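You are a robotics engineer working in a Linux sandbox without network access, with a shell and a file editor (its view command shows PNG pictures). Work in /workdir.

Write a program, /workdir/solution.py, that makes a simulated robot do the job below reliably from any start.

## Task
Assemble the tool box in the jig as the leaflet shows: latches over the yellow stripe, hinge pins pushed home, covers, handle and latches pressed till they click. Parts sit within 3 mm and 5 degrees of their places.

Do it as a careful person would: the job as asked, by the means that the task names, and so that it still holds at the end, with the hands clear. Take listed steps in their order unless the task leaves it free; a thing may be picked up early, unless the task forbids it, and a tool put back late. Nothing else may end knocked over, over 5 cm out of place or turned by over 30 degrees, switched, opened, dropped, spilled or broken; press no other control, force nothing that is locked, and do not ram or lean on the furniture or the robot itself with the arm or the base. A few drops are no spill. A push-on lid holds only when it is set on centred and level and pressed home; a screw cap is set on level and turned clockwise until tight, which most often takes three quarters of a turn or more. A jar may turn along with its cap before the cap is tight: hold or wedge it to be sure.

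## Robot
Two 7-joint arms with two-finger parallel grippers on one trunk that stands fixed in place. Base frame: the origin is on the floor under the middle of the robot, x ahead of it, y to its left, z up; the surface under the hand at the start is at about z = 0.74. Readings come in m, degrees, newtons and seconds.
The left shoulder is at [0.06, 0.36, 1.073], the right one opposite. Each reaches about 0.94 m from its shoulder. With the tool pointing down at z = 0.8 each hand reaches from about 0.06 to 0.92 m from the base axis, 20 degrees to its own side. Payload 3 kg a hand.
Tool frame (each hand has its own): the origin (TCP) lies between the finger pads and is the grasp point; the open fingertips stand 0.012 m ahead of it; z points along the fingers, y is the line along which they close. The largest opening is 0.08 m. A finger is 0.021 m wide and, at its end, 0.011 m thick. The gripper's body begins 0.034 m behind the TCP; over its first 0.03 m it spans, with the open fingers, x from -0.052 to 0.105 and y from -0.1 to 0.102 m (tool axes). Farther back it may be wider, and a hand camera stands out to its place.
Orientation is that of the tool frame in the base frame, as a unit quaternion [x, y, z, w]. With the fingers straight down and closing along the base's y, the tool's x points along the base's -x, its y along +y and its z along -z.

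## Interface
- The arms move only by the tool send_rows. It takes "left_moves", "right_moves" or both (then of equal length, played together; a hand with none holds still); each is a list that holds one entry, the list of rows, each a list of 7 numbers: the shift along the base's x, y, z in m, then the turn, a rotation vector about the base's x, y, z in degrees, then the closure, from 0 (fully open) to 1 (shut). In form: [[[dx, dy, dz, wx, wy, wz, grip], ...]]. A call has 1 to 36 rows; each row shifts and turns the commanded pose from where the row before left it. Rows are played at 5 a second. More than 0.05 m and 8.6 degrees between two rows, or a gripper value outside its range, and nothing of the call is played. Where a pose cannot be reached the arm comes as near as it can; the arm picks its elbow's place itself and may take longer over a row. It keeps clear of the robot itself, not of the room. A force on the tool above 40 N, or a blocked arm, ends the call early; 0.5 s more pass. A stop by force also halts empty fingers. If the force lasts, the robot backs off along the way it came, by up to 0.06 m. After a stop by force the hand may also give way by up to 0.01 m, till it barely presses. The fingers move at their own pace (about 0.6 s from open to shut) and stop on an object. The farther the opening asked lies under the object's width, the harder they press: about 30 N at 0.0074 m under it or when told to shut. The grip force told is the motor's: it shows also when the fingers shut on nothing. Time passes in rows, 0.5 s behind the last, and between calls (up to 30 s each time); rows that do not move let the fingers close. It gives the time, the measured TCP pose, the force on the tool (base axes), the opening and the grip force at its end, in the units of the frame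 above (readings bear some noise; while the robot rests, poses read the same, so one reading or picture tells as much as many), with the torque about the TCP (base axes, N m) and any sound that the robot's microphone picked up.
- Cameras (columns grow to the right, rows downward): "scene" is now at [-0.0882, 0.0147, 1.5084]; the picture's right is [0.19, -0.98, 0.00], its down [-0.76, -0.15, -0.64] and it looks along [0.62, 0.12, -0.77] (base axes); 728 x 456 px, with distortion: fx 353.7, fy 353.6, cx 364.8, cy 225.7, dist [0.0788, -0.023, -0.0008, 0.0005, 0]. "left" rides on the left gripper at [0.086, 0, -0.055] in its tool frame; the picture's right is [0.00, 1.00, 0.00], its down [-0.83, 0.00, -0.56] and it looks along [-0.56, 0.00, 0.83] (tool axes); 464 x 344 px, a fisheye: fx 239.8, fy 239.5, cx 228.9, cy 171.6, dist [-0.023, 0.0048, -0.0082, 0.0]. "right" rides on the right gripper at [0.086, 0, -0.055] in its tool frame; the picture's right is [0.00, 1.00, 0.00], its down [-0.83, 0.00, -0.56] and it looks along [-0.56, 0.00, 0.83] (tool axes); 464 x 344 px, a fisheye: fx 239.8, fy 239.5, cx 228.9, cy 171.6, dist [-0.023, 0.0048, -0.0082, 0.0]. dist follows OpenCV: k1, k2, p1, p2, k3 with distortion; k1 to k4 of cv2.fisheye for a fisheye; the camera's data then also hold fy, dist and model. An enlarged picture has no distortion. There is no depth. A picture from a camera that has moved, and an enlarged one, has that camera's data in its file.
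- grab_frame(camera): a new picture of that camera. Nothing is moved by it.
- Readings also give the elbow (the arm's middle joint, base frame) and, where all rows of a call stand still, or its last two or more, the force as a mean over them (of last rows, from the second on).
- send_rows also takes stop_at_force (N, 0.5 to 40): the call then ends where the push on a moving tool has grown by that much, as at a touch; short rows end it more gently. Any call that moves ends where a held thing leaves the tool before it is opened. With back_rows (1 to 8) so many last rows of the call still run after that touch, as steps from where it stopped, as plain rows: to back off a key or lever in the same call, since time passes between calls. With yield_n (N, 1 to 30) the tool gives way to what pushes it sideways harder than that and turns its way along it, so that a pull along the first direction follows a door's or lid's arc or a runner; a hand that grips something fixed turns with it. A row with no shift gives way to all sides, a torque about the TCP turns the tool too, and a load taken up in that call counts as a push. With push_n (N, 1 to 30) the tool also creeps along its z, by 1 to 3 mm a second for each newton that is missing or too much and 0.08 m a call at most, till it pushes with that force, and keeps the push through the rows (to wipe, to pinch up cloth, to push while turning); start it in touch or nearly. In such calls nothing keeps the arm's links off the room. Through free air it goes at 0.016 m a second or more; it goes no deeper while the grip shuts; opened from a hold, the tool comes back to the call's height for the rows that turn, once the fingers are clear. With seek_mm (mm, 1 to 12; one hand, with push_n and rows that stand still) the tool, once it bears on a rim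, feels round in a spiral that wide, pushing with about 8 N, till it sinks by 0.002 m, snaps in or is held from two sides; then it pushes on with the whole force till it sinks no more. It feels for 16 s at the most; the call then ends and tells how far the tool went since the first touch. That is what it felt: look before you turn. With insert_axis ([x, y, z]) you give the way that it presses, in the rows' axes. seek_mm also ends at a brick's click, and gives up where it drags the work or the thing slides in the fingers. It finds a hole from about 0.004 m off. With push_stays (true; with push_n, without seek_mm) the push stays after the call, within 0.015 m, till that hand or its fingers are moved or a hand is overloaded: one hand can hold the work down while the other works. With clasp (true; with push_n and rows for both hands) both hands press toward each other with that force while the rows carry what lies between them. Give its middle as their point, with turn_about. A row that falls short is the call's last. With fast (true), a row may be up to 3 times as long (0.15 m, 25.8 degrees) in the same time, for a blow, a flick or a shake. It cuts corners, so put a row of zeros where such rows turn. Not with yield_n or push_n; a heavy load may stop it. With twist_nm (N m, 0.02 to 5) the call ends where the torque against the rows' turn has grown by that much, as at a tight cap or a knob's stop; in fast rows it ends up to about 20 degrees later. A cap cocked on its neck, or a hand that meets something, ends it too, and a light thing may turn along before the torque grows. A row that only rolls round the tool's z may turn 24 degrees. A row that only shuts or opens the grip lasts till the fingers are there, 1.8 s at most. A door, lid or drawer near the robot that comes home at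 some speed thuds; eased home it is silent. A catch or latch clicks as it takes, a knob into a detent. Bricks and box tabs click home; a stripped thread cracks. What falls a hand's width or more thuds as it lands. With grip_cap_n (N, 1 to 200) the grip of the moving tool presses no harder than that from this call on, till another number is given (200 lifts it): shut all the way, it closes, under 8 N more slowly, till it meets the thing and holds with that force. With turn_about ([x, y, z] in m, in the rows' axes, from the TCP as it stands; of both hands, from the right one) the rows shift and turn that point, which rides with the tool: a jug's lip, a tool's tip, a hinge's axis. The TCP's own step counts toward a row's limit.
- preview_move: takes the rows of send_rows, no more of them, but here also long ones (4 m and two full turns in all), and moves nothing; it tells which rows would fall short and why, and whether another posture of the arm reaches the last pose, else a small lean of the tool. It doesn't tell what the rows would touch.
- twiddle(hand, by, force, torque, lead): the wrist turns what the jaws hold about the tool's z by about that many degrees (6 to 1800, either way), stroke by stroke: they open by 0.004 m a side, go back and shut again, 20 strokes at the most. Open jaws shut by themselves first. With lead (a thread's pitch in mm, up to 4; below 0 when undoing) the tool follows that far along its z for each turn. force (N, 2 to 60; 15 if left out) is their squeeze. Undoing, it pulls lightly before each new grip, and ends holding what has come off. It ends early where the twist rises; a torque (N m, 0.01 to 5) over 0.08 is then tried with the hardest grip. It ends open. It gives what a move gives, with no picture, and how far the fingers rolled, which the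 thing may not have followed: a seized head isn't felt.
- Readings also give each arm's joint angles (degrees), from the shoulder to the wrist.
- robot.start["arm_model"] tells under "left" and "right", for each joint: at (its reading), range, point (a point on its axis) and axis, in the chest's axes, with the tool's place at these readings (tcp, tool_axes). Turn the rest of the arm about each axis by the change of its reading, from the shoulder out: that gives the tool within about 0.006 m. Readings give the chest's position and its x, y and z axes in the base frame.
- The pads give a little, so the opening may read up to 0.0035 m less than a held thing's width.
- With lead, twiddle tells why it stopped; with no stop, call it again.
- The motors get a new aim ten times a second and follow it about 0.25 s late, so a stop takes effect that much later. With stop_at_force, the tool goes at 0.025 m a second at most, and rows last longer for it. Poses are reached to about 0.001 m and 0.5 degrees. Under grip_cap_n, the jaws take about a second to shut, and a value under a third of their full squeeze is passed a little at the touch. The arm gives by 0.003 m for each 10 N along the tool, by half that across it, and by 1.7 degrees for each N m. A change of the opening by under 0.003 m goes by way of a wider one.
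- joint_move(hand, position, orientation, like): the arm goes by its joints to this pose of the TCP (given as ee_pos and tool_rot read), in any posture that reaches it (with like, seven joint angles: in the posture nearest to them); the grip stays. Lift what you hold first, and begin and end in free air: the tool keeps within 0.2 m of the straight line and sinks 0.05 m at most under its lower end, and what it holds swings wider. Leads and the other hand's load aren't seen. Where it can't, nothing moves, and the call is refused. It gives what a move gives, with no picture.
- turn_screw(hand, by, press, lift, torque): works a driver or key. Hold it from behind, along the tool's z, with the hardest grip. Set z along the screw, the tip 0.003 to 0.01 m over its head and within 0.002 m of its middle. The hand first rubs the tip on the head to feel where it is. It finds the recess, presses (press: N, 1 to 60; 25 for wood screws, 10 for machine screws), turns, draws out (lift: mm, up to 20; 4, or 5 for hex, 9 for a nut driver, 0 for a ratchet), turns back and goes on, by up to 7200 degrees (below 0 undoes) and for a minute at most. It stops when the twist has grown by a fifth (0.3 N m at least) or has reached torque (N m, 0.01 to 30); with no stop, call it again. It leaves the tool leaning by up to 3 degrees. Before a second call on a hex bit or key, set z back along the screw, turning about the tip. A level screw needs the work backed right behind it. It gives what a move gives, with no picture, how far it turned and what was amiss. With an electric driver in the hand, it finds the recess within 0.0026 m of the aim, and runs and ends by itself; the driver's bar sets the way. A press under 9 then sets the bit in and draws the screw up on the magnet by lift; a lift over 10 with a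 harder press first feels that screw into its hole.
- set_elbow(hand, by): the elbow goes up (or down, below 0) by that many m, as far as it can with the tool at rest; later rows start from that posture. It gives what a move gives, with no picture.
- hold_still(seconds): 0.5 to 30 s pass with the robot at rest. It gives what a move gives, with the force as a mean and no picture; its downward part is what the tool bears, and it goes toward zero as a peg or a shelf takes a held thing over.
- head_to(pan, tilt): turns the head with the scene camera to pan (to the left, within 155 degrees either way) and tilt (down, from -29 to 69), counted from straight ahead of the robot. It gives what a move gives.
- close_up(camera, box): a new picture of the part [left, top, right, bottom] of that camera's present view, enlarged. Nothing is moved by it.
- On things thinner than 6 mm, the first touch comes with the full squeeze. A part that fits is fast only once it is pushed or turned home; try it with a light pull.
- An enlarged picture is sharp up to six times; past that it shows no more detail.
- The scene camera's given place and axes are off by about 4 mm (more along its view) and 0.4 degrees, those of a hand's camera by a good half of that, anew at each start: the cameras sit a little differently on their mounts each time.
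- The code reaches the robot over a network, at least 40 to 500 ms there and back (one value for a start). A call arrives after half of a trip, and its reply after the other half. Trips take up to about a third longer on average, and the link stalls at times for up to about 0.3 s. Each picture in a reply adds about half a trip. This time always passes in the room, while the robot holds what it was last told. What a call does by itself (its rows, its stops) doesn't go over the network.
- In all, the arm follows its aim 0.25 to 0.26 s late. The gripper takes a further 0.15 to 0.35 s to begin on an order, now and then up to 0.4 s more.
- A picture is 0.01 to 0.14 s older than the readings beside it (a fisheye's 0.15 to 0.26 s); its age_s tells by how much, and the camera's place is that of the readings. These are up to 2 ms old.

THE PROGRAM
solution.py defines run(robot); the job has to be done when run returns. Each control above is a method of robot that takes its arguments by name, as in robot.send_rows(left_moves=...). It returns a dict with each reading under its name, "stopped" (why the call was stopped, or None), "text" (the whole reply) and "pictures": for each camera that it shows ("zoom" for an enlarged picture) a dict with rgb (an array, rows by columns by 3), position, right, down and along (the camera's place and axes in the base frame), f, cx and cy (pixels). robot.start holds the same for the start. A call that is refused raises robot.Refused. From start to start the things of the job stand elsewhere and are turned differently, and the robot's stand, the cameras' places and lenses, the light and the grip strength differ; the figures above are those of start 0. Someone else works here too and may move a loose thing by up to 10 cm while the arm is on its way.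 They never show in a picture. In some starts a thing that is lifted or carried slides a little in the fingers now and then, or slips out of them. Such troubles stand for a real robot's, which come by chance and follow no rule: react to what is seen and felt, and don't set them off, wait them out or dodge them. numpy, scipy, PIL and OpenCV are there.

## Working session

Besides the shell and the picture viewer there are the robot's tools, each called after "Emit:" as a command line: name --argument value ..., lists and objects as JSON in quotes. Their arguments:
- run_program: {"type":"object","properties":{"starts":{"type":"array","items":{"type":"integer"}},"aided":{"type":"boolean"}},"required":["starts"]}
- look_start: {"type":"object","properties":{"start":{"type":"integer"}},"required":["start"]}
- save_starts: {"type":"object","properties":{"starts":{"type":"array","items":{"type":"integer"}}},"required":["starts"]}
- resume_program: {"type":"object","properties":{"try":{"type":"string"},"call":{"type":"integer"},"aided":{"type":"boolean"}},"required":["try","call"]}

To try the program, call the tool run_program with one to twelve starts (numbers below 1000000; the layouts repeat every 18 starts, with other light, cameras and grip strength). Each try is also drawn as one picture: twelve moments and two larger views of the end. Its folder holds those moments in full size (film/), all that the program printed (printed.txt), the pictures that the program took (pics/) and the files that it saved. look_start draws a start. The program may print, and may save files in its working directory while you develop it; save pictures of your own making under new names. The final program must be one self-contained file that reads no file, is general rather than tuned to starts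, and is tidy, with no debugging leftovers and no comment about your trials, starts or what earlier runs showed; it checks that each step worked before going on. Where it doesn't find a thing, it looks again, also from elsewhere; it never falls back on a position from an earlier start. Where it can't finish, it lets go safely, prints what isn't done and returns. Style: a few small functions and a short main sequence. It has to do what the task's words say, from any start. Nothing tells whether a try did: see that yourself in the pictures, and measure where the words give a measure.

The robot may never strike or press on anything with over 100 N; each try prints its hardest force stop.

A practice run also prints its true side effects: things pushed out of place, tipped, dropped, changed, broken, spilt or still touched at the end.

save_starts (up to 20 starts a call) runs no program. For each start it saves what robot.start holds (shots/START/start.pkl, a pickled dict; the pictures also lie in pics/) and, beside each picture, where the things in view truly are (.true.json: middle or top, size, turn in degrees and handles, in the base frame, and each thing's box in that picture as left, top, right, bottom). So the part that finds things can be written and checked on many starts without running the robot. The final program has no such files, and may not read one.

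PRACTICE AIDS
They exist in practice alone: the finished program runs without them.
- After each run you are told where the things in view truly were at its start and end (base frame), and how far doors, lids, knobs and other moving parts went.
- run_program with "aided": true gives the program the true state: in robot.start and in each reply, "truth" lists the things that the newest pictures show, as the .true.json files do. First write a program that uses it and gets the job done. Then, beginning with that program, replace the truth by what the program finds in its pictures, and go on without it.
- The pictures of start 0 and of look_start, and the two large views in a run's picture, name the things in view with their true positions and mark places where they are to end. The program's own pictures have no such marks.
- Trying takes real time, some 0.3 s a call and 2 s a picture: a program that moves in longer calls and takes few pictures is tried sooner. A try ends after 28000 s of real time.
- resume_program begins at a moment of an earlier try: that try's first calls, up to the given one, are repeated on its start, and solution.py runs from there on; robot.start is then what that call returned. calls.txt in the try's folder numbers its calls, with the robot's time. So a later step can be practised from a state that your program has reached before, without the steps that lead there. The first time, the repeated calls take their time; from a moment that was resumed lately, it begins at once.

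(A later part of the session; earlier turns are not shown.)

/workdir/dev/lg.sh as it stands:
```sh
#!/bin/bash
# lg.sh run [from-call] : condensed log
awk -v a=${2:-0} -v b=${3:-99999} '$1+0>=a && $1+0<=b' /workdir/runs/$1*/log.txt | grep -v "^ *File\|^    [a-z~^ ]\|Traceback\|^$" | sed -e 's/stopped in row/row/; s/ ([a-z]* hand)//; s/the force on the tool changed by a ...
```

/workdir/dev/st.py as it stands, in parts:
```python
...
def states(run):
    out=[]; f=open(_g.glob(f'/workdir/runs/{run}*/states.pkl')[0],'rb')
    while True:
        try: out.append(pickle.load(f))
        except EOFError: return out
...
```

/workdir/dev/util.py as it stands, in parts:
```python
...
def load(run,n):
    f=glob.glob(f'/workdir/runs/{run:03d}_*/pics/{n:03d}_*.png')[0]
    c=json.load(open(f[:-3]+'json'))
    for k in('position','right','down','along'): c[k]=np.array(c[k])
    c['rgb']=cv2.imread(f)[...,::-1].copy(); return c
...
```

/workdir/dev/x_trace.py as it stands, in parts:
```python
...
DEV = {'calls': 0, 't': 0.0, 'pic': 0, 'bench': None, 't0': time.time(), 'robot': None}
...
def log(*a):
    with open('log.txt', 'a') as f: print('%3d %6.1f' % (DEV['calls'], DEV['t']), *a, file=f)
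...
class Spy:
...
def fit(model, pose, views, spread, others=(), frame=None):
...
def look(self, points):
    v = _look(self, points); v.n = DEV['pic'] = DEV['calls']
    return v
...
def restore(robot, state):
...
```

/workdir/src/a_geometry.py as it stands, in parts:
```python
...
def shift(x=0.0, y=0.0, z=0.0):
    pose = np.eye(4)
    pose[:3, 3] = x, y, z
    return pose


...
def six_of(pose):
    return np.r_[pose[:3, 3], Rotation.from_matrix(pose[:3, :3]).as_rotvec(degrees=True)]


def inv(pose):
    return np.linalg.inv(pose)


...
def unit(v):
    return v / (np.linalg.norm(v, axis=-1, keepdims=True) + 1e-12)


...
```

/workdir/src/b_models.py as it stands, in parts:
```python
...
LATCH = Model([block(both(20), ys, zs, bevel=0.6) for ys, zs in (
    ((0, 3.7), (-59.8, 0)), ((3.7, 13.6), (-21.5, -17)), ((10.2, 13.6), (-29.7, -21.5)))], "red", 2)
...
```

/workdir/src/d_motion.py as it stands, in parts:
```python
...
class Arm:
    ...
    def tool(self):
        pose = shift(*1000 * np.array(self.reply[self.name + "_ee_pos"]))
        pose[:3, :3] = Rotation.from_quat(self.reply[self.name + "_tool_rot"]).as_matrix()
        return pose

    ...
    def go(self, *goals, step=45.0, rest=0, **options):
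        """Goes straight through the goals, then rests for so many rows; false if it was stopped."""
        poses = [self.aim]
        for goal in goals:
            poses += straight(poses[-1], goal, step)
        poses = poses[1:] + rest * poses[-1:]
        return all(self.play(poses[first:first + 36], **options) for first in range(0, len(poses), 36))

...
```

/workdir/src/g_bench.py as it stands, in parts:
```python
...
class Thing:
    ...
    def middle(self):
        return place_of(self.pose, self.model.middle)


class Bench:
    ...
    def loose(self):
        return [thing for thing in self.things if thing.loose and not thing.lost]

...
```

View /workdir/pics/m.png

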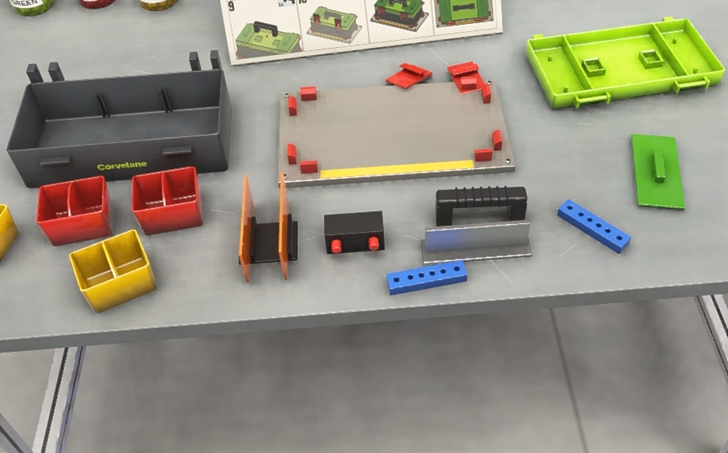

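```bash
cd /workdir; python - <<'E'
import json,glob
f=glob.glob(f'shots/14/pics/*scene*.true.json')[0]
print(open(f).read()[:900])
E
W=230 bash dev/lg.sh 023_start10 49 130; W=230 bash dev/lg.sh 023_start17 49 135;  W=230 bash dev/lg.sh 023_start8 49 135
```

```text
{"time_s": 0.0, "things": [{"name": "tool box body", "centre": [0.729, 0.303, 0.784], "size": [0.26, 0.157, 0.089], "yaw": -89.0, "tilt": 0, "foot_top_z": [0.74, 0.829], "box": [184, 167, 284, 228]}, {"name": "small box lid", "centre": [0.819, -0.398, 0.756], "size": [0.26, 0.16, 0.032], "yaw": -83.0, "tilt": 0, "foot_top_z": [0.74, 0.772], "box": [411, 153, 498, 195]}, {"name": "divider", "centre": [0.538, 0.137, 0.772], "size": [0.003, 0.123, 0.056], "yaw": -90.0, "tilt": 0, "foot_top_z": [0.744, 0.8], "box": [287, 223, 293, 269]}, {"name": "divider", "centre": [0.538, 0.093, 0.772], "size": [0.003, 0.123, 0.056], "yaw": -90.0, "tilt": 0, "foot_top_z": [0.744, 0.8], "box": [304, 222, 308, 268]}, {"name": "parts cup", "centre": [0.568, 0.462, 0.769], "size": [0.076, 0.06, 0.058], "yaw": 74.0, "tilt": 0, "foot_top_z": [0.74, 0.798], "box": [145, 232, 190, 263]}, {"name": "parts cup", "ce
 50 71.3 calibrated [([-0.23, 2.36, 1.99, -0.4, 0.11, -0.19], np.float64(0.9989)), ([0.86, 1.86, -5.56, 0.14, 0.4, 0.09], np.float64(1.0039))] [764.92, -100.11, 752.53, -0.0, 0.02, -90.01]
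 50 71.3 study [568.2 -112.8 760.5] 150 300
 62 116.9 fit PIN_BLOCK pic 54 d [0.1 -1.2 0.1 0 0 0.1] q 0.91 0.85 mid [579.9 -40.3 758.6] yaw -89.9
 62 116.9 fit RAIL pic 54 d [0.4 -0.7 0.1 0 -0 0.1] q 0.86 0.82 mid [554.6 -185.9 762.6] yaw -89.9
 62 116.9 search LATCH@[513 -57 747] 
 62 116.9 study [515.9 -45.9 760] 148.30471250798547 300
 74 132.9 study [520.1 -47.4 755.2] 61.609425015970956 208.30471250798547
 86 147.7 examined latch [78, 82, 86] [520.1 -47.4 755.2] (array([512.9, -57.1, 746.8]), [-0.0, 1.0, -0.0], -36) real 1
 86 147.7 search LATCH@[757 -268 747] 
 86 147.7 study [774.9 -252.4 760] 148.30471250798547 300
101 170.3 study [743 -259.1 758] 61.609425015970956 208.30471250798547
113 187.7 examined latch [105, 109, 113] [743 -259.1 758] (array([749.3, -264.4, 752.5]), [0.01, 1.0, -0.02], 84) real 172
113 187.7 === assemble body [0 0 0] real 543
113 187.7 set_aside HANDLE@[640 -127 765]
117 224.6 fit PIN pic 117 d [0 -0 0 0 0 0] q 0.00 0.00 mid [576.1 -62.1 765.8] yaw -0.0
117 224.6 fit HANDLE pic 117 d [-0.5 0.4 0.2 -0 0 0.1] q 0.67 0.39 mid [639.1 -126.5 764.7] yaw 85.0
117 224.6 pick HANDLE@[639 -126 765] Hold(right c0.2 w21 at [639 -124 786] spin 85 lean [-12 1] post [24 40 0 103 -15 43 -49])
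120 233.6 closed 21.6 of 21.2 F [-0.2 -0.1 -0.3]
121 234.9 set_down Hold(right c0.3 w21 at [540 -553 786] spin -60 lean [10 6] post [-23 28 0 125 12 36 26])
125 240.9 fit HANDLE pic 125 d [-0.4 0.1 -0.9 0.5 0.5 -0.6] q 0.65 0.39 mid [538.9 -551.2 795.2] yaw 120.6
126 244.2 ! right row 9: TOUCH [] at [540.6 -552.9 786.1] F [0.4, 0.2, 0.5] w 21.6
126 244.2 let go [451.1 -225.2 -11.5 -0.5 -0.1 -149.8] F [0.4 0.2 0.5]
 49 81.7 calibrated [([0.79, 2.08, -3.09, -0.06, 0.06, 0.02], np.float64(1.0011)), ([0.4, 1.84, 1.81, -0.23, -0.05, -0.01], np.float64(1.0055))] [664.97, -50.11, 752.07, 0.02, 0.01, -89.96]
 49 81.7 study [468.1 -62.9 760.5] 150 300
 61 129.6 fit PIN_BLOCK pic 53 d [-0.2 -0.5 0.1 0 0 0.1] q 0.90 0.95 mid [479.9 9.8 758.6] yaw -89.9
 61 129.6 fit RAIL pic 53 d [0.1 -0.8 0.1 0 -0 -0.2] q 0.88 0.82 mid [455.1 -135.5 762.6] yaw -90.1
 61 129.6 search LATCH@[779 -212 747] 
 61 129.6 study [772.6 -211.8 760] 148.30471250798547 300
 76 158.2 study [774.4 -211.3 764.8] 61.609425015970956 208.30471250798547
 88 176.2 examined latch [80, 84, 88] [774.4 -211.3 764.8] (array([779.4, -210.6, 753.9]), [-0.18, 0.98, -0.09], 28) real 24
 88 176.2 === assemble body [0 0 0] real 358
 88 176.2 set_aside LATCH@[779 -211 754]
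 92 208.0 fit LATCH pic 92 d [0.7 0.8 0.1 -0 0 0.3] q 0.94 0.93 mid [780.1 -209.8 754] yaw 28.8
 92 208.0 pick LATCH@[780 -210 754] Hold(right c5.8 w40 at [781 -208 762] spin -60 lean [-11 6] post [13 64 0 61 -10 62 79])
 95 218.7 closed 39.2 of 40 F [1.4 -0.4 -0.4]
 96 220.3 set_down Hold(right c1.5 w40 at [808 -272 755] spin 60 lean [10 -6] post [5 59 0 76 15 38 -66])
101 229.9 fit LATCH pic 101 d [-0 0.4 -0.7 -0.8 0.7 0.4] q 0.92 0.94 mid [808.2 -269.7 776.1] yaw 149.6
102 233.8 ! right row 9: TOUCH [] at [808.6 -271.9 755.6] F [-1.1, -1.5, 2.3] w 39.2
102 233.8 let go [194.5 158.8 -10.7 52.3 -90.6 -90.7] F [-1.1 -1.5 2.3]
111 254.8 fit BODY pic 111 d [-2.8 -0.8 -0.1 0.2 -0 0.2] q 0.81 0.53 mid [803.3 332.6 784.4] yaw -176.9
111 254.8 pick BODY@[803 333 784] Hold(left c2.6 w2 at [800 400 800] spin -176 lean [0 0] post [-3 54 0 75 0 50 -179])
114 262.9 closed 2.9 of 2.5 F [1 0.2 0.5]
115 264.6 insert Hold(left c0.0 w2 at [601 -50 812] spin -89 lean [0 -0] post [37 42 0 95 0 41 -52]) JIG@[665 -50 761] [0 0 0 0 0 0]
120 274.1 fit BODY pic 120 d [1.1 0.3 -0.5 0.3 0.5 -0.1] q 0.81 0.59 mid [669 -48.6 826.4] yaw -89.8
120 274.1 fit JIG pic 120 d [0 0.1 -0 0 -0 -0] q 0.60 0.33 mid [665.1 -50.2 761.1] yaw -90.0
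122 279.3 let go [0.3 0.3 0.9 0 0 0.2] F [-1.9 1.2 4.5]
126 284.6 fit BODY pic 126 d [0.1 -0.2 -0.4 -0.5 0.1 -0] q 0.87 0.60 mid [669 -50.5 797] yaw -89.8
126 284.6 off [0.3 -0.4 0.2]
126 284.6 === assemble divider [-43 0 4] real 507
128 290.9 unlike left [1 -3 0 119 0 63 -29] [10 -3 -9 119 0 63 -29]
135 305.3 fit DIVIDER pic 135 d [0.3 1 0.2 -0 -0 -0.2] q 0.79 0.64 mid [488.3 137.7 772.2] yaw -90.0
135 305.3 pick DIVIDER@[488 138 772] Hold(right c0.1 w3 at [488 138 795] spin 0 lean [0 -0] post [49 41 0 101 0 37 49])
 60 102.8 fit PIN_BLOCK pic 52 d [0.1 -0.8 -0.1 0 0 0.2] q 0.97 0.92 mid [579.9 59.6 758.4] yaw -89.8
 60 102.8 fit RAIL pic 52 d [-0.3 -1.4 0.1 0 0 -0] q 0.95 0.73 mid [555 -85.4 762.6] yaw -90.1
 60 102.8 search LATCH@[596 -122 747] 
 60 102.8 study [599.8 -136.1 760] 148.30471250798547 300
 75 124.4 study [592.3 -124.2 761.5] 61.609425015970956 208.30471250798547
 87 139.8 examined latch [79, 83, 87] [592.3 -124.2 761.5] (array([595.9, -121.9, 749.8]), [-0.09, 1.0, 0.04], -23) real 1
 87 139.8 search LATCH@[746 -161 747] 
 87 139.8 study [742.7 -165.6 760] 148.30471250798547 300
 99 153.6 study [740.9 -161.4 763.4] 61.609425015970956 208.30471250798547
111 169.0 examined latch [103, 107, 111] [740.9 -161.4 763.4] (array([742.5, -163 , 756.7]), [-0.14, 0.95, -0.26], -28) real 37
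111 169.0 === assemble body [0 0 0] real 404
111 169.0 set_aside HANDLE@[649 38 765]
115 191.3 fit PIN pic 115 d [-0.5 -0.1 0 -0 -0 -0.2] q 0.76 0.18 mid [575.3 37.7 765.8] yaw -0.3
115 191.3 fit HANDLE pic 115 d [-0.5 1 -0.1 0 0 -0.1] q 0.66 0.28 mid [648.5 38.8 764.4] yaw 78.2
115 191.3 pick HANDLE@[649 39 764] Hold(right c0.0 w21 at [649 39 784] spin 78 lean [0 0] post [34 50 0 85 0 44 -44])
118 199.2 closed 21.1 of 21.2 F [-0.1 0.6 1]
119 200.4 set_down Hold(right c0.3 w21 at [683 -258 784] spin 89 lean [-0 0] post [9 39 0 107 0 33 -80])
123 204.8 fit HANDLE pic 123 d [0.1 -0 -1.6 0.4 -2.3 -0.1] q 0.46 0.33 mid [684.3 -257.5 795.4] yaw 90.1
123 204.8 fit HANDLE pic 123 d [0.5 0.1 -2.8 0.6 -3 -0.1] q 0.47 0.33 mid [684.2 -257.7 796.6] yaw 90.1
123 204.8 fit HANDLE pic 123 d [0.4 0.1 -3 0.7 -17.7 -0.1] q 0.46 0.33 mid [684.3 -257.8 796.8] yaw 90.0
123 204.8 fit HANDLE pic 123 d [1 0.1 -2.8 0.4 11.1 -0.2] q 0.47 0.11 mid [684.2 -257.9 796.6] yaw 90.2
123 204.8 fit HANDLE pic 123 d [-5 -0.3 2.7 -3.8 -12.9 0.3] q 0.57 0.17 mid [683.3 -258.8 792.2] yaw 91.4
123 204.8 fit HANDLE pic 123 d [-10 0.3 -5.1 -2.4 26.6 -0.2] q 0.24 0.33 mid [683.1 -247.1 798.9] yaw 89.5
124 208.6 ! right row 9: TOUCH [] at [682.5 -257.7 785.5] F [-0.3, 0.0, 0.4] w 21.1
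124 208.6 let go [258 -82.5 -8.3 -0.5 -0 -179.9] F [-0.3 0 0.4]
126 211.0 set_aside LATCH@[742 -163 757]
126 211.0 in_the_way 
126 211.0 set_aside HANDLE@[683 -258 765]
130 219.7 fit LID pic 130 d [2.4 -1.8 0 0 0 -2.6] q 0.34 0.00 mid [788.7 -432.7 756] yaw 77.0
130 219.7 fit COVER pic 130 d [-0 0 0 -0 -0 -0] q 0.00 0.00 mid [582.2 -356.3 750.5] yaw 94.3
130 219.7 fit LATCH pic 130 d [0.6 -0.7 0 -0 0 -1.8] q 0.54 0.29 mid [743.1 -163.7 756.7] yaw -29.4
130 219.7 fit HANDLE pic 130 d [-0.9 -1.7 -0.1 0 -0 0.1] q 0.69 0.39 mid [682 -259.6 764.5] yaw 90.1
130 219.7 pick HANDLE@[682 -260 765] Hold(right c0.2 w21 at [682 -257 786] spin 90 lean [-12 -0] post [11 39 0 105 -18 38 -63])
133 228.0 closed 21.4 of 21.2 F [-0.4 0 0.6]
134 229.2 set_down Hold(right c0.2 w21 at [683 -255 786] spin 89 lean [-12 0] post [11 39 0 104 -18 39 -63])
```

```bash
cd /workdir; python - <<'E'
import json,glob
for n in range(18):
    out={}
    for f in glob.glob(f'shots/{n}/pics/*.true.json'):
        for it in json.load(open(f))['things']:
            if 'latch' in it['name'] or 'jig' in it['name']: out[tuple(it['centre'])]=(it['name'][:5],[round(v*1000) for v in it['centre']], it['yaw'], it['tilt'], it['foot_top_z'])
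    print(n,list(out.values()))
E
cat dev/x_drag.py; cat dev/x_probe.py | head -40; grep -n "^12[0-9] \|^ *12[0-9]" runs/023_start14/calls.txt | cut -c1-200; sed -n '140,165p' runs/023_start14/calls.txt | cut -c1-150
```

```text
0 [('clip ', [369, -23, 750], -176.0, 90, [0.74, 0.759]), ('clip ', [405, -21, 777], -90.0, 1, [0.747, 0.807])]
1 [('clip ', [642, 336, 747], 88.0, 90, [0.74, 0.754]), ('clip ', [519, -61, 750], 160.0, 88, [0.74, 0.76])]
2 [('clip ', [499, 104, 747], 166.0, 90, [0.74, 0.754]), ('clip ', [373, -134, 750], -175.0, 91, [0.74, 0.76])]
3 [('clip ', [578, -50, 747], -123.0, 90, [0.74, 0.754]), ('clip ', [573, -133, 747], 90.0, 90, [0.74, 0.754])]
4 [('clip ', [437, -106, 750], -9.0, 89, [0.74, 0.76]), ('clip ', [331, -153, 747], -150.0, 90, [0.74, 0.754])]
5 [('clip ', [530, 29, 747], 3.0, 90, [0.74, 0.754]), ('clip ', [410, -220, 747], -5.0, 90, [0.74, 0.754])]
6 [('clip ', [526, -162, 747], -174.0, 90, [0.74, 0.754]), ('clip ', [564, -21, 756], -112.0, 103, [0.74, 0.771])]
7 [('clip ', [683, -181, 747], -30.0, 90, [0.74, 0.754]), ('clip ', [373, -11, 750], 165.0, 88, [0.74, 0.76])]
8 [('clip ', [742, -163, 757], -28.0, 105, [0.74, 0.774]), ('clip ', [596, -122, 750], -23.0, 88, [0.74, 0.759])]
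9 [('clip ', [517, -87, 747], -6.0, 90, [0.74, 0.754]), ('clip ', [474, 4, 750], -12.0, 92, [0.74, 0.76])]
10 [('clip ', [748, -266, 755], -89.0, 90, [0.74, 0.77]), ('clip ', [513, -57, 747], -36.0, 90, [0.74, 0.754])]
11 [('clip ', [468, -16, 747], 38.0, 90, [0.74, 0.754]), ('clip ', [342, 59, 747], -83.0, 90, [0.74, 0.754])]
12 [('clip ', [379, -266, 747], 93.0, 90, [0.74, 0.754]), ('clip ', [352, 112, 747], -87.0, 90, [0.74, 0.754])]
13 [('clip ', [434, 0, 747], 85.0, 90, [0.74, 0.754]), ('clip ', [632, -144, 747], 171.0, 90, [0.74, 0.754])]
14 [('clip ', [824, -82, 754], 45.0, 99, [0.74, 0.769]), ('clip ', [808, -165, 758], 103.0, 87, [0.749, 0.767])]
15 [('clip ', [539, -11, 747], 5.0, 90, [0.74, 0.754]), ('clip ', [405, -59, 749], 104.0, 85, [0.739, 0.759])]
16 [('clip ', [706, -300, 747], -88.0, 90, [0.74, 0.754]), ('clip ', [450, -19, 747], -101.0, 90, [0.74, 0.754])]
17 [('clip ', [780, -211, 753], 29.0, 96, [0.74, 0.767]), ('clip ', [560, -300, 747], -125.0, 90, [0.74, 0.754])]
def run(robot):
    robot = Spy(robot)
    S = []
    f = open('/workdir/runs/019_start9/states.pkl', 'rb')
    while True:
        try: S.append(pickle.load(f))
        except EOFError: break
    b = restore(robot, [s for t, s in S if s['calls'] == 69][0])
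    park(b, b.arms[0])
    arm = b.arms[1]; arm.asked = 0
    def drag(point, spin, lean, move, push):
        tool = tool_pose(point, spin, lean) @ shift(z=-12)
        tool = shift(z=point[2] - lowest([(hand_model(0), tool)])) @ tool
        travel(b, arm, shift(z=10) @ tool)
        arm.go(shift(z=-4) @ tool, step=3, stop_at_force=3)
        log('touch', arm.tool[:3, 3], tool[:3, 3], arm.force)
        arm.go(arm.aim, rest=5, push_n=push); log('pushed', arm.tool[:3, 3], arm.aim[:3, 3], arm.force, arm.reply['text'][-300:])
        arm.aim = arm.tool
        arm.go(shift(*move) @ arm.aim, step=4, push_n=push); log('dragged', arm.tool[:3, 3], arm.aim[:3, 3], arm.force)
        arm.aim = arm.tool
        arm.go(shift(z=25) @ arm.aim, rest=2); log('up', arm.tool[:3, 3], arm.aim[:3, 3])
    drag((544, -162, 754), 0, (0, 0), (-50, 0, 0), 4)
    drag((545, -262, 761), 0, (0, 30), (-50, 0, 0), 4)
    L = [p for p in b.loose() if p.model is LATCH]
    for p in L: log(p.middle, yaw_of(p.pose), place_of(p.pose, (0, 3.7, -47)), place_of(p.pose, (0, 13.6, -23)))
    p = min(L, key=lambda p: p.middle[1])
    drag(place_of(p.pose, (0, 13.6, -23.3)), 0, (0, 25), (30, -30, 0), 4)
    p = max(L, key=lambda p: p.middle[1])
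    drag(place_of(p.pose, (0, 13.6, -23.3)), 0, (0, -25), (-15, -20, 0), 4)
    park(b, arm)
def run(robot):
    robot = Spy(robot)
    S = []
    f = open('/workdir/runs/019_start9/states.pkl', 'rb')
    while True:
        try: S.append(pickle.load(f))
        except EOFError: break
    b = restore(robot, [s for t, s in S if s['calls'] == 69][0])
    arm = b.arms[0]; arm.asked = 0
    wall = 715 - 62.5
    def probe(tag, tool, low=770):
        arm.go(shift(z=max(0, 850 - arm.aim[2, 3])) @ arm.aim)
        travel(b, arm, tool) if apart(arm.aim, tool)[1] > 8 else None
        arm.settle(tool, 0.4)
        arm.go(shift(z=-15) @ tool, step=5, rest=1)
        hit = not arm.go(shift(z=low - tool[2, 3]) @ tool, step=5, stop_at_force=3)
        t = arm.tool
        log('PROBE', tag, 'off %.1f y %.1f depth %.1f w %.1f' % (t[0, 3] - wall, t[1, 3], 820 - t[2, 3], arm.opening), hit)
    found = fit(BODY, b.named['body'].pose, study(b, np.array([700, 100, 800.]), 150, 260), (0.7, 0.7, 0.3, 0.1, 0.1, 0.3), b.around(b.named['body']))
    log('BODY', six_of(found.pose)); arm.asked = 0
    park(b, b.arms[1]); travel(b, arm, tool_pose((wall + 20, 100, 850), 0))
    for x0 in (9.5, 10.5, 11.2, 12, 13):
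        probe('cam', tool_pose((wall + x0, 100, 850), 0))
    for y in (15, 30, 45, 60, 80, 96, 108):
        probe('palm', tool_pose((715, -30 - y - 12, 850), 0), 785)
    for x0 in (10, 11.5, 18.5, 19.5, 20.5, 21.5, 23, 30, 36, 45):
        probe('side', tool_pose((wall + x0, 100, 850), -90))
    arm.grip(20)
    for x0 in (-1.2, 6.5, 25, 29, 31, 33):
        probe('open', tool_pose((wall + x0, 100, 850), -90))
    arm.grip(70)
    for x0 in (-1.2, 30):
        probe('open', tool_pose((wall + x0, 100, 850), -90))
120:120 229.1 s close_up
121:121 233.5 s send_rows
122:122 235.6 s send_rows
123:123 236.9 s send_rows
124:124 238.2 s send_rows
125:125 239.3 s send_rows
126:126 240.6 s send_rows
127:127 244.0 s send_rows
128:128 245.3 s send_rows
129:129 246.2 s send_rows
140 266.4 s send_rows
141 269.9 s send_rows
142 271.2 s send_rows
143 272.1 s send_rows
144 273.2 s joint_move
145 274.5 s send_rows
146 278.2 s send_rows
147 279.6 s send_rows
148 283.1 s send_rows
149 284.4 s send_rows
150 285.4 s send_rows
151 286.4 s joint_move
152 287.7 s send_rows
153 291.4 s send_rows
154 292.7 s send_rows
155 296.2 s send_rows
```

```bash
cd /workdir; cat > dev/x_free.py <<'E'
def load_states(run):
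    S, f = [], open('/workdir/runs/%s/states.pkl' % run, 'rb')
    while True:
        try: S.append(pickle.load(f))
        except EOFError: return S
def run(robot):
    robot = Spy(robot)
    b = restore(robot, load_states('023_start14')[0][1])
    arm = b.arms[1]; arm.asked = 0; arm.aim = arm.tool
    part = min([p for p in b.loose() if p.model is LATCH], key=lambda p: p.middle[1])
    way = part.pose[:3, 2]; log('way', way, arm.tool[:3, 3])
    start = arm.tool
    for k in range(1, 14):
        ok = arm.go(shift(*way * 3 * k) @ start, step=2, rest=2)
        log('pull', 3 * k, ok, (arm.tool - start)[:3, 3], arm.force, arm.opening)
        if k % 4 == 0 or not ok: arm.look(part.corners)
        if not ok: break
    ok = arm.go(shift(z=20) @ arm.aim, step=3, rest=2)
    log('lift', ok, (arm.tool - start)[:3, 3], arm.force, arm.opening)
    arm.look(part.corners)
E
python dev/build.py dev/x_trace.py dev/x_free.py; cat dev/build.py
```

```text
"""build.py [extra files]: concatenates src/*.py (+ extras) into solution.py"""
import glob,sys
fs=sorted(glob.glob('/workdir/src/*.py'))+sys.argv[1:]
open('/workdir/solution.py','w').write(''.join(open(f).read() for f in fs))
```

Emit:
resume_program --try "023_start14" --call 123

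```text
start 14: the program ran to its end; ended at 241 s after 7 calls; force stops 1, the hardest at 44 N; side effects: tb latch1 is still touched; picture: runs/024_start14/film.png
truly, at the start (base frame, m): tool box body middle [0.729, 0.303, 0.784], turned -89.0 degrees; small box lid middle [0.819, -0.398, 0.756], turned -83.0 degrees; divider middle [0.538, 0.137, 0.772], turned -90.0 degrees; divider middle [0.538, 0.093, 0.772], turned -90.0 degrees; parts cup middle [0.568, 0.462, 0.769], turned 74.0 degrees; parts cup middle [0.493, 0.285, 0.769], turned -67.0 degrees; parts cup middle [0.589, 0.345, 0.769], turned -82.0 degrees; parts cup middle [0.595, 0.236, 0.769], turned -82.0 degrees; hinge pin middle [0.525, 0.032, 0.765], turned -90.0 degrees; bit holder middle [0.522, -0.284, 0.747], turned -47.0 degrees; hinge pin middle [0.525, -0.012, 0.765], turned -90.0 degrees; bit holder middle [0.464, -0.071, 0.747], turned -173.0 degrees; compartment cover middle [0.608, -0.39, 0.75], turned -102.0 degrees; clip latch middle [0.824, -0.082, 0.754], turned 45.0 degrees; compartment cover middle [0.519, -0.57, 0.75], turned 152.0 degrees; clip latch middle [0.808, -0.165, 0.758], turned 103.0 degrees
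truly, at the end (base frame, m): tool box body middle [0.729, 0.303, 0.784], turned -89.0 degrees; small box lid middle [0.819, -0.398, 0.756], turned -83.0 degrees; divider middle [0.538, 0.137, 0.772], turned -90.0 degrees; divider middle [0.538, 0.093, 0.772], turned -90.0 degrees; parts cup middle [0.568, 0.462, 0.769], turned 74.0 degrees; parts cup middle [0.493, 0.285, 0.769], turned -67.0 degrees; parts cup middle [0.589, 0.345, 0.769], turned -82.0 degrees; parts cup middle [0.595, 0.236, 0.769], turned -82.0 degrees; hinge pin middle [0.525, 0.032, 0.765], turned -90.0 degrees; bit holder middle [0.522, -0.284, 0.747], turned -47.0 degrees; hinge pin middle [0.525, -0.012, 0.765], turned -90.0 degrees; bit holder middle [0.464, -0.071, 0.747], turned -173.0 degrees; compartment cover middle [0.608, -0.39, 0.75], turned -102.0 degrees; clip latch middle [0.824, -0.082, 0.754], turned 45.0 degrees; compartment cover middle [0.519, -0.57, 0.75], turned 152.0 degrees; clip latch middle [0.808, -0.165, 0.758], turned 103.0 degrees
```

```bash
cd /workdir; cat runs/024_start14/log.txt | cut -c1-220
```

```text
112    0.0 way [1.  0.2 0. ] [ 815.  -166.8  771.8]
113  233.4 pull 3 True [ 0.1  0.  -0.1] [-7.6 -1.8  2.8] 10.9
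114  234.9 pull 6 True [ 0.4  0.1 -0.1] [-20.7  -4.5   6.5] 10.9
115  236.4 pull 9 True [ 0.8  0.3 -0.2] [-32.5  -7.    9.6] 11.0
116  237.5    ! right stopped in row 3 (right hand): the force on the tool passed its limit at 44 N (the readings are from after the stop) [] at [ 816.  -166.4  771.7] F [-7.0, -2.4, 3.6] w 11.0
116  237.5 pull 12 False [ 1.   0.4 -0.1] [-7.  -2.4  3.6] 11.0
118  240.4 lift False [0.9 0.4 0.3] [ 10.3   0.  -34.2] 11.0
```

```bash
cd /workdir; cat > dev/x_free.py <<'E'
def load_states(run):
    S, f = [], open('/workdir/runs/%s/states.pkl' % run, 'rb')
    while True:
        try: S.append(pickle.load(f))
        except EOFError: return S
def run(robot):
    robot = Spy(robot)
    b = restore(robot, load_states('023_start14')[0][1])
    arm = b.arms[1]; arm.asked = 0; arm.aim = arm.tool
    part = min([p for p in b.loose() if p.model is LATCH], key=lambda p: p.middle[1])
    way, side = part.pose[:3, 2], part.pose[:3, 0]; log('way', way, side, arm.tool[:3, 3])
    start = arm.tool
    def rep(tag, ok): log(tag, ok, six_of(shift(*-start[:3, 3]) @ arm.tool @ inv(start) @ shift(*start[:3, 3])).round(2).tolist(), arm.force, arm.reply['right_torque'], arm.opening)
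    def seen():
        DEV['quiet'] = True
        f = fit(LATCH, part.pose, [arm.look(part.corners)], (1, 1, 1, 1, 1, 1)); log('  seen', six_of(inv(part.pose) @ f.pose).round(2).tolist(), f[1:])
    seen()
    rep('pull', arm.go(shift(*way * 9) @ start, step=3, rest=2))
    for k in range(3): rep('hold', arm.go(arm.aim, rest=34))
    rep('back', arm.go(start, step=3, rest=2)); seen()
    for s in (1, -1):
        for k in (3, 6, 8, 9.5): rep('side %s' % (s * k), arm.go(shift(*side * s * k) @ start, step=2, rest=4))
        seen()
        rep('back', arm.go(start, step=3, rest=2))
    for k in (3, 6, 9, 11): rep('down %s' % k, arm.go(shift(z=-k) @ start, step=2, rest=4))
    seen()
    rep('back', arm.go(start, step=3, rest=2))
    for k in (3, 6, 9, 11): rep('in %s' % k, arm.go(shift(*-way * k) @ start, step=2, rest=4))
    seen()
    rep('back', arm.go(start, step=3, rest=2))
E
python dev/build.py dev/x_trace.py dev/x_free.py
```

```text
(no output)
```

Emit:
resume_program --try "023_start14" --call 123

```text
start 14: the program ran to its end; ended at 298 s after 31 calls; force stops 2, the hardest at 43 N; side effects: tb latch1 is still touched; picture: runs/025_start14/film.png
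truly, at the start (base frame, m): tool box body middle [0.729, 0.303, 0.784], turned -89.0 degrees; small box lid middle [0.819, -0.398, 0.756], turned -83.0 degrees; divider middle [0.538, 0.137, 0.772], turned -90.0 degrees; divider middle [0.538, 0.093, 0.772], turned -90.0 degrees; parts cup middle [0.568, 0.462, 0.769], turned 74.0 degrees; parts cup middle [0.493, 0.285, 0.769], turned -67.0 degrees; parts cup middle [0.589, 0.345, 0.769], turned -82.0 degrees; parts cup middle [0.595, 0.236, 0.769], turned -82.0 degrees; hinge pin middle [0.525, 0.032, 0.765], turned -90.0 degrees; bit holder middle [0.522, -0.284, 0.747], turned -47.0 degrees; hinge pin middle [0.525, -0.012, 0.765], turned -90.0 degrees; bit holder middle [0.464, -0.071, 0.747], turned -173.0 degrees; compartment cover middle [0.608, -0.39, 0.75], turned -102.0 degrees; clip latch middle [0.824, -0.082, 0.754], turned 45.0 degrees; compartment cover middle [0.519, -0.57, 0.75], turned 152.0 degrees; clip latch middle [0.808, -0.165, 0.758], turned 103.0 degrees
truly, at the end (base frame, m): tool box body middle [0.729, 0.303, 0.784], turned -89.0 degrees; small box lid middle [0.819, -0.398, 0.756], turned -83.0 degrees; divider middle [0.538, 0.137, 0.772], turned -90.0 degrees; divider middle [0.538, 0.093, 0.772], turned -90.0 degrees; parts cup middle [0.568, 0.462, 0.769], turned 74.0 degrees; parts cup middle [0.493, 0.285, 0.769], turned -67.0 degrees; parts cup middle [0.589, 0.345, 0.769], turned -82.0 degrees; parts cup middle [0.595, 0.236, 0.769], turned -82.0 degrees; hinge pin middle [0.525, 0.032, 0.765], turned -90.0 degrees; bit holder middle [0.522, -0.284, 0.747], turned -47.0 degrees; hinge pin middle [0.525, -0.012, 0.765], turned -90.0 degrees; bit holder middle [0.464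, -0.071, 0.747], turned -173.0 degrees; compartment cover middle [0.608, -0.39, 0.75], turned -102.0 degrees; clip latch middle [0.824, -0.082, 0.754], turned 45.0 degrees; compartment cover middle [0.519, -0.57, 0.75], turned 152.0 degrees; clip latch middle [0.809, -0.165, 0.758], turned 102.0 degrees
```

```bash
cd /workdir; cat runs/025_start14/log.txt | cut -c1-220
```

```text
112    0.0 way [1.  0.2 0. ] [-0.2  1.  -0. ] [ 815.  -166.8  771.8]
113    0.0   seen [-0.81, -1.76, 0.45, -0.12, 0.59, 0.01] (np.float64(0.7926829268292683), np.float64(0.90625))
114  234.0 pull True [0.5, 0.2, -0.2, -0.25, 0.76, 0.26] [-32.4  -7.4   9.7] [-0.06, 0.05, 0.08] 11.0
115  241.7 hold True [2.3, 0.8, 0.2, -0.13, 0.5, 0.48] [-27.4  -6.2   7.7] [-0.05, -0.05, 0.15] 11.0
116  249.4 hold True [3.4, 1.1, 0.5, -0.09, 0.18, 0.44] [-23.   -3.9   7.3] [0.04, -0.13, 0.15] 11.0
117  257.2 hold True [4.6, 1.1, 0.9, -0.09, 0.03, 0.33] [-19.2  -3.7   6.1] [0.0, -0.12, 0.13] 11.0
118  258.9 back True [4.2, 0.9, 1.2, 0.07, -0.68, 0.24] [15.6  4.3 -0.5] [0.03, -0.13, -0.02] 11.0
119  258.9   seen [-0.66, 0.08, 0.46, -0.47, 0.11, 0.4] (np.float64(0.5166525525573784), np.float64(0.8356164383561644))
120  261.2 side 3 True [3.8, 0.8, 1.1, 0.08, -0.67, 0.17] [16.7 -0.7  0.7] [0.08, -0.12, -0.01] 11.0
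121  263.1 side 6 True [3.6, 0.9, 1.0, 0.07, -0.53, 0.35] [13.9 -5.4 -1.1] [0.09, -0.07, 0.12] 11.0
122  265.0 side 8 True [3.3, 1.0, 1.0, -0.0, -0.62, 0.34] [15.7 -5.9  0. ] [0.12, -0.06, 0.17] 11.0
123  266.7 side 9.5 True [3.2, 1.4, 0.8, -0.0, -0.62, 0.34] [13.9 -9.2 -0.8] [0.11, -0.08, 0.24] 11.0
124  266.7   seen [0.1, -0.46, -0.65, 0.13, 0.25, 0.47] (np.float64(0.5418636209170102), np.float64(0.7534246575342466))
125  269.0 back True [3.0, 1.3, 0.7, 0.15, -0.59, 0.25] [12.9  5.   0.7] [-0.01, -0.16, -0.05] 11.0
126  270.9 side -3 True [2.8, 1.1, 0.7, 0.16, -0.58, 0.18] [10.7  8.2  0.7] [-0.04, -0.18, -0.17] 11.0
127  272.8 side -6 True [2.9, 0.8, 0.6, 0.14, -0.57, 0.09] [ 9.8 12.9  0.2] [-0.11, -0.2, -0.3] 11.0
128  274.7 side -8 True [2.8, 0.4, 0.6, 0.15, -0.56, 0.02] [ 7.6 15.6 -0.6] [-0.08, -0.23, -0.38] 11.0
129  276.4 side -9.5 True [2.5, 0.1, 0.8, 0.14, -0.55, -0.07] [ 7.5 17.1  0.1] [-0.12, -0.15, -0.45] 11.0
130  276.4   seen [-0.88, 0.08, 2.89, -0.43, -0.22, 0.85] (np.float64(0.7228915662650602), np.float64(0.859375))
131  278.7 back True [2.3, -0.1, 0.8, 0.14, -0.55, -0.07] [12.   2.9  0.4] [-0.02, -0.13, -0.16] 11.0
132  280.6 down 3 True [2.2, 0.0, 0.7, 0.07, -0.49, 0.03] [9.1 2.7 1.8] [-0.01, -0.01, -0.15] 11.0
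133  282.6 down 6 True [2.2, -0.0, 0.7, 0.05, -0.35, 0.21] [2.3 1.2 8.4] [-0.06, -0.03, -0.12] 11.0
134  284.5 down 9 True [2.2, 0.1, 0.6, 0.14, -0.42, 0.2] [-0.5  0.8 13.8] [-0.06, 0.04, -0.06] 10.9
135  286.4 down 11 True [2.2, 0.1, 0.6, 0.07, -0.68, 0.24] [ 0.3  1.4 16.1] [-0.08, 0.05, -0.03] 10.9
136  286.4   seen [-0.97, -0.51, 2.6, -0.4, 0.33, 0.4] (np.float64(0.7195121951219512), np.float64(0.90625))
137  288.7 back True [2.1, 0.1, 0.6, 0.16, -0.75, 0.23] [ 5.3  1.9 -1.5] [0.01, -0.26, -0.05] 10.9
138  290.6 in 3 True [1.9, 0.1, 0.4, 0.1, -0.83, 0.15] [20.5  5.7 -0.3] [0.05, -0.19, -0.14] 10.9
139  292.5 in 6 True [1.5, -0.1, 0.3, 0.18, -0.87, -0.11] [26.7  7.3  0.5] [0.01, -0.13, -0.14] 10.9
140  293.8    ! right stopped in row 3 (right hand): the force on the tool passed its limit at 43 N (the readings are from after the stop) [] at [ 816.4 -167.2  771.8] F [7.3, 2.4, -0.4] w 10.9
140  293.8 in 9 False [1.4, -0.4, 0.0, 0.14, -1.28, -0.16] [ 7.3  2.4 -0.4] [-0.04, 0.05, -0.05] 10.9
141  295.7    ! right stopped in row 6 (right hand): the force on the tool passed its limit at 42 N (the readings are from after the stop) [] at [ 816.  -167.4  771.6] F [7.7, 1.5, -0.2] w 10.9
141  295.7 in 11 False [1.0, -0.6, -0.2, 0.41, -2.2, -0.45] [ 7.7  1.5 -0.2] [-0.02, 0.12, -0.04] 10.9
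142  295.7   seen [-1.41, -1.09, 1.54, -0.21, 0.05, 0.38] (np.float64(0.6829268292682927), np.float64(0.890625))
143  297.4 back True [1.1, -0.5, -0.2, 0.16, -0.67, -0.41] [7.1 0.7 0.2] [0.07, -0.39, -0.11] 10.9
```

```bash
cd /workdir; cat > dev/x_free.py <<'E'
def load_states(run):
    S, f = [], open('/workdir/runs/%s/states.pkl' % run, 'rb')
    while True:
        try: S.append(pickle.load(f))
        except EOFError: return S
def run(robot):
    robot = Spy(robot)
    b = restore(robot, load_states('023_start14')[0][1])
    arm = b.arms[1]; arm.asked = 0; arm.aim = arm.tool
    part = min([p for p in b.loose() if p.model is LATCH], key=lambda p: p.middle[1])
    way = unit(part.pose[:3, 2] * (1, 1, 0)); log('way', way, arm.tool[:3, 3])
    start = arm.tool
    def rep(tag, ok): log(tag, ok, six_of(shift(*-start[:3, 3]) @ arm.tool @ inv(start) @ shift(*start[:3, 3])).round(2).tolist(), arm.force, arm.reply['right_torque'], arm.opening)
    for k in range(70):
        ok = arm.go(shift(*(28 * way + arm.force) / 5) @ arm.aim, step=2, rest=12)
        rep('pull', ok)
        if k % 10 == 9: arm.look(part.corners)
        if (arm.tool - start)[:3, 3] @ way > 35: break
    rep('lift', arm.go(shift(z=20) @ arm.aim, step=3, rest=2))
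    arm.look(part.corners)
E
python dev/build.py dev/x_trace.py dev/x_free.py
```

```text
(no output)
```

Emit:
resume_program --try "023_start14" --call 123

```text
start 14: the program ran to its end; ended at 366 s after 79 calls; force stops 2, the hardest at 40 N; side effects: none; picture: runs/026_start14/film.png
truly, at the start (base frame, m): tool box body middle [0.729, 0.303, 0.784], turned -89.0 degrees; small box lid middle [0.819, -0.398, 0.756], turned -83.0 degrees; divider middle [0.538, 0.137, 0.772], turned -90.0 degrees; divider middle [0.538, 0.093, 0.772], turned -90.0 degrees; parts cup middle [0.568, 0.462, 0.769], turned 74.0 degrees; parts cup middle [0.493, 0.285, 0.769], turned -67.0 degrees; parts cup middle [0.589, 0.345, 0.769], turned -82.0 degrees; parts cup middle [0.595, 0.236, 0.769], turned -82.0 degrees; hinge pin middle [0.525, 0.032, 0.765], turned -90.0 degrees; bit holder middle [0.522, -0.284, 0.747], turned -47.0 degrees; hinge pin middle [0.525, -0.012, 0.765], turned -90.0 degrees; bit holder middle [0.464, -0.071, 0.747], turned -173.0 degrees; compartment cover middle [0.608, -0.39, 0.75], turned -102.0 degrees; clip latch middle [0.824, -0.082, 0.754], turned 45.0 degrees; compartment cover middle [0.519, -0.57, 0.75], turned 152.0 degrees; clip latch middle [0.808, -0.165, 0.758], turned 103.0 degrees
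truly, at the end (base frame, m): tool box body middle [0.729, 0.303, 0.784], turned -89.0 degrees; small box lid middle [0.819, -0.398, 0.756], turned -83.0 degrees; divider middle [0.538, 0.137, 0.772], turned -90.0 degrees; divider middle [0.538, 0.093, 0.772], turned -90.0 degrees; parts cup middle [0.568, 0.462, 0.769], turned 74.0 degrees; parts cup middle [0.493, 0.285, 0.769], turned -67.0 degrees; parts cup middle [0.589, 0.345, 0.769], turned -82.0 degrees; parts cup middle [0.595, 0.236, 0.769], turned -82.0 degrees; hinge pin middle [0.525, 0.032, 0.765], turned -90.0 degrees; bit holder middle [0.522, -0.284, 0.747], turned -47.0 degrees; hinge pin middle [0.525, -0.012, 0.765], turned -90.0 degrees; bit holder middle [0.464, -0.071, 0.747], turned -173.0 degrees; compartment cover middle [0.608, -0.39, 0.75], turned -102.0 degrees; clip latch middle [0.824, -0.082, 0.754], turned 45.0 degrees; compartment cover middle [0.519, -0.57, 0.75], turned 152.0 degrees; clip latch middle [0.835, -0.157, 0.747], turned 91.0 degrees
```

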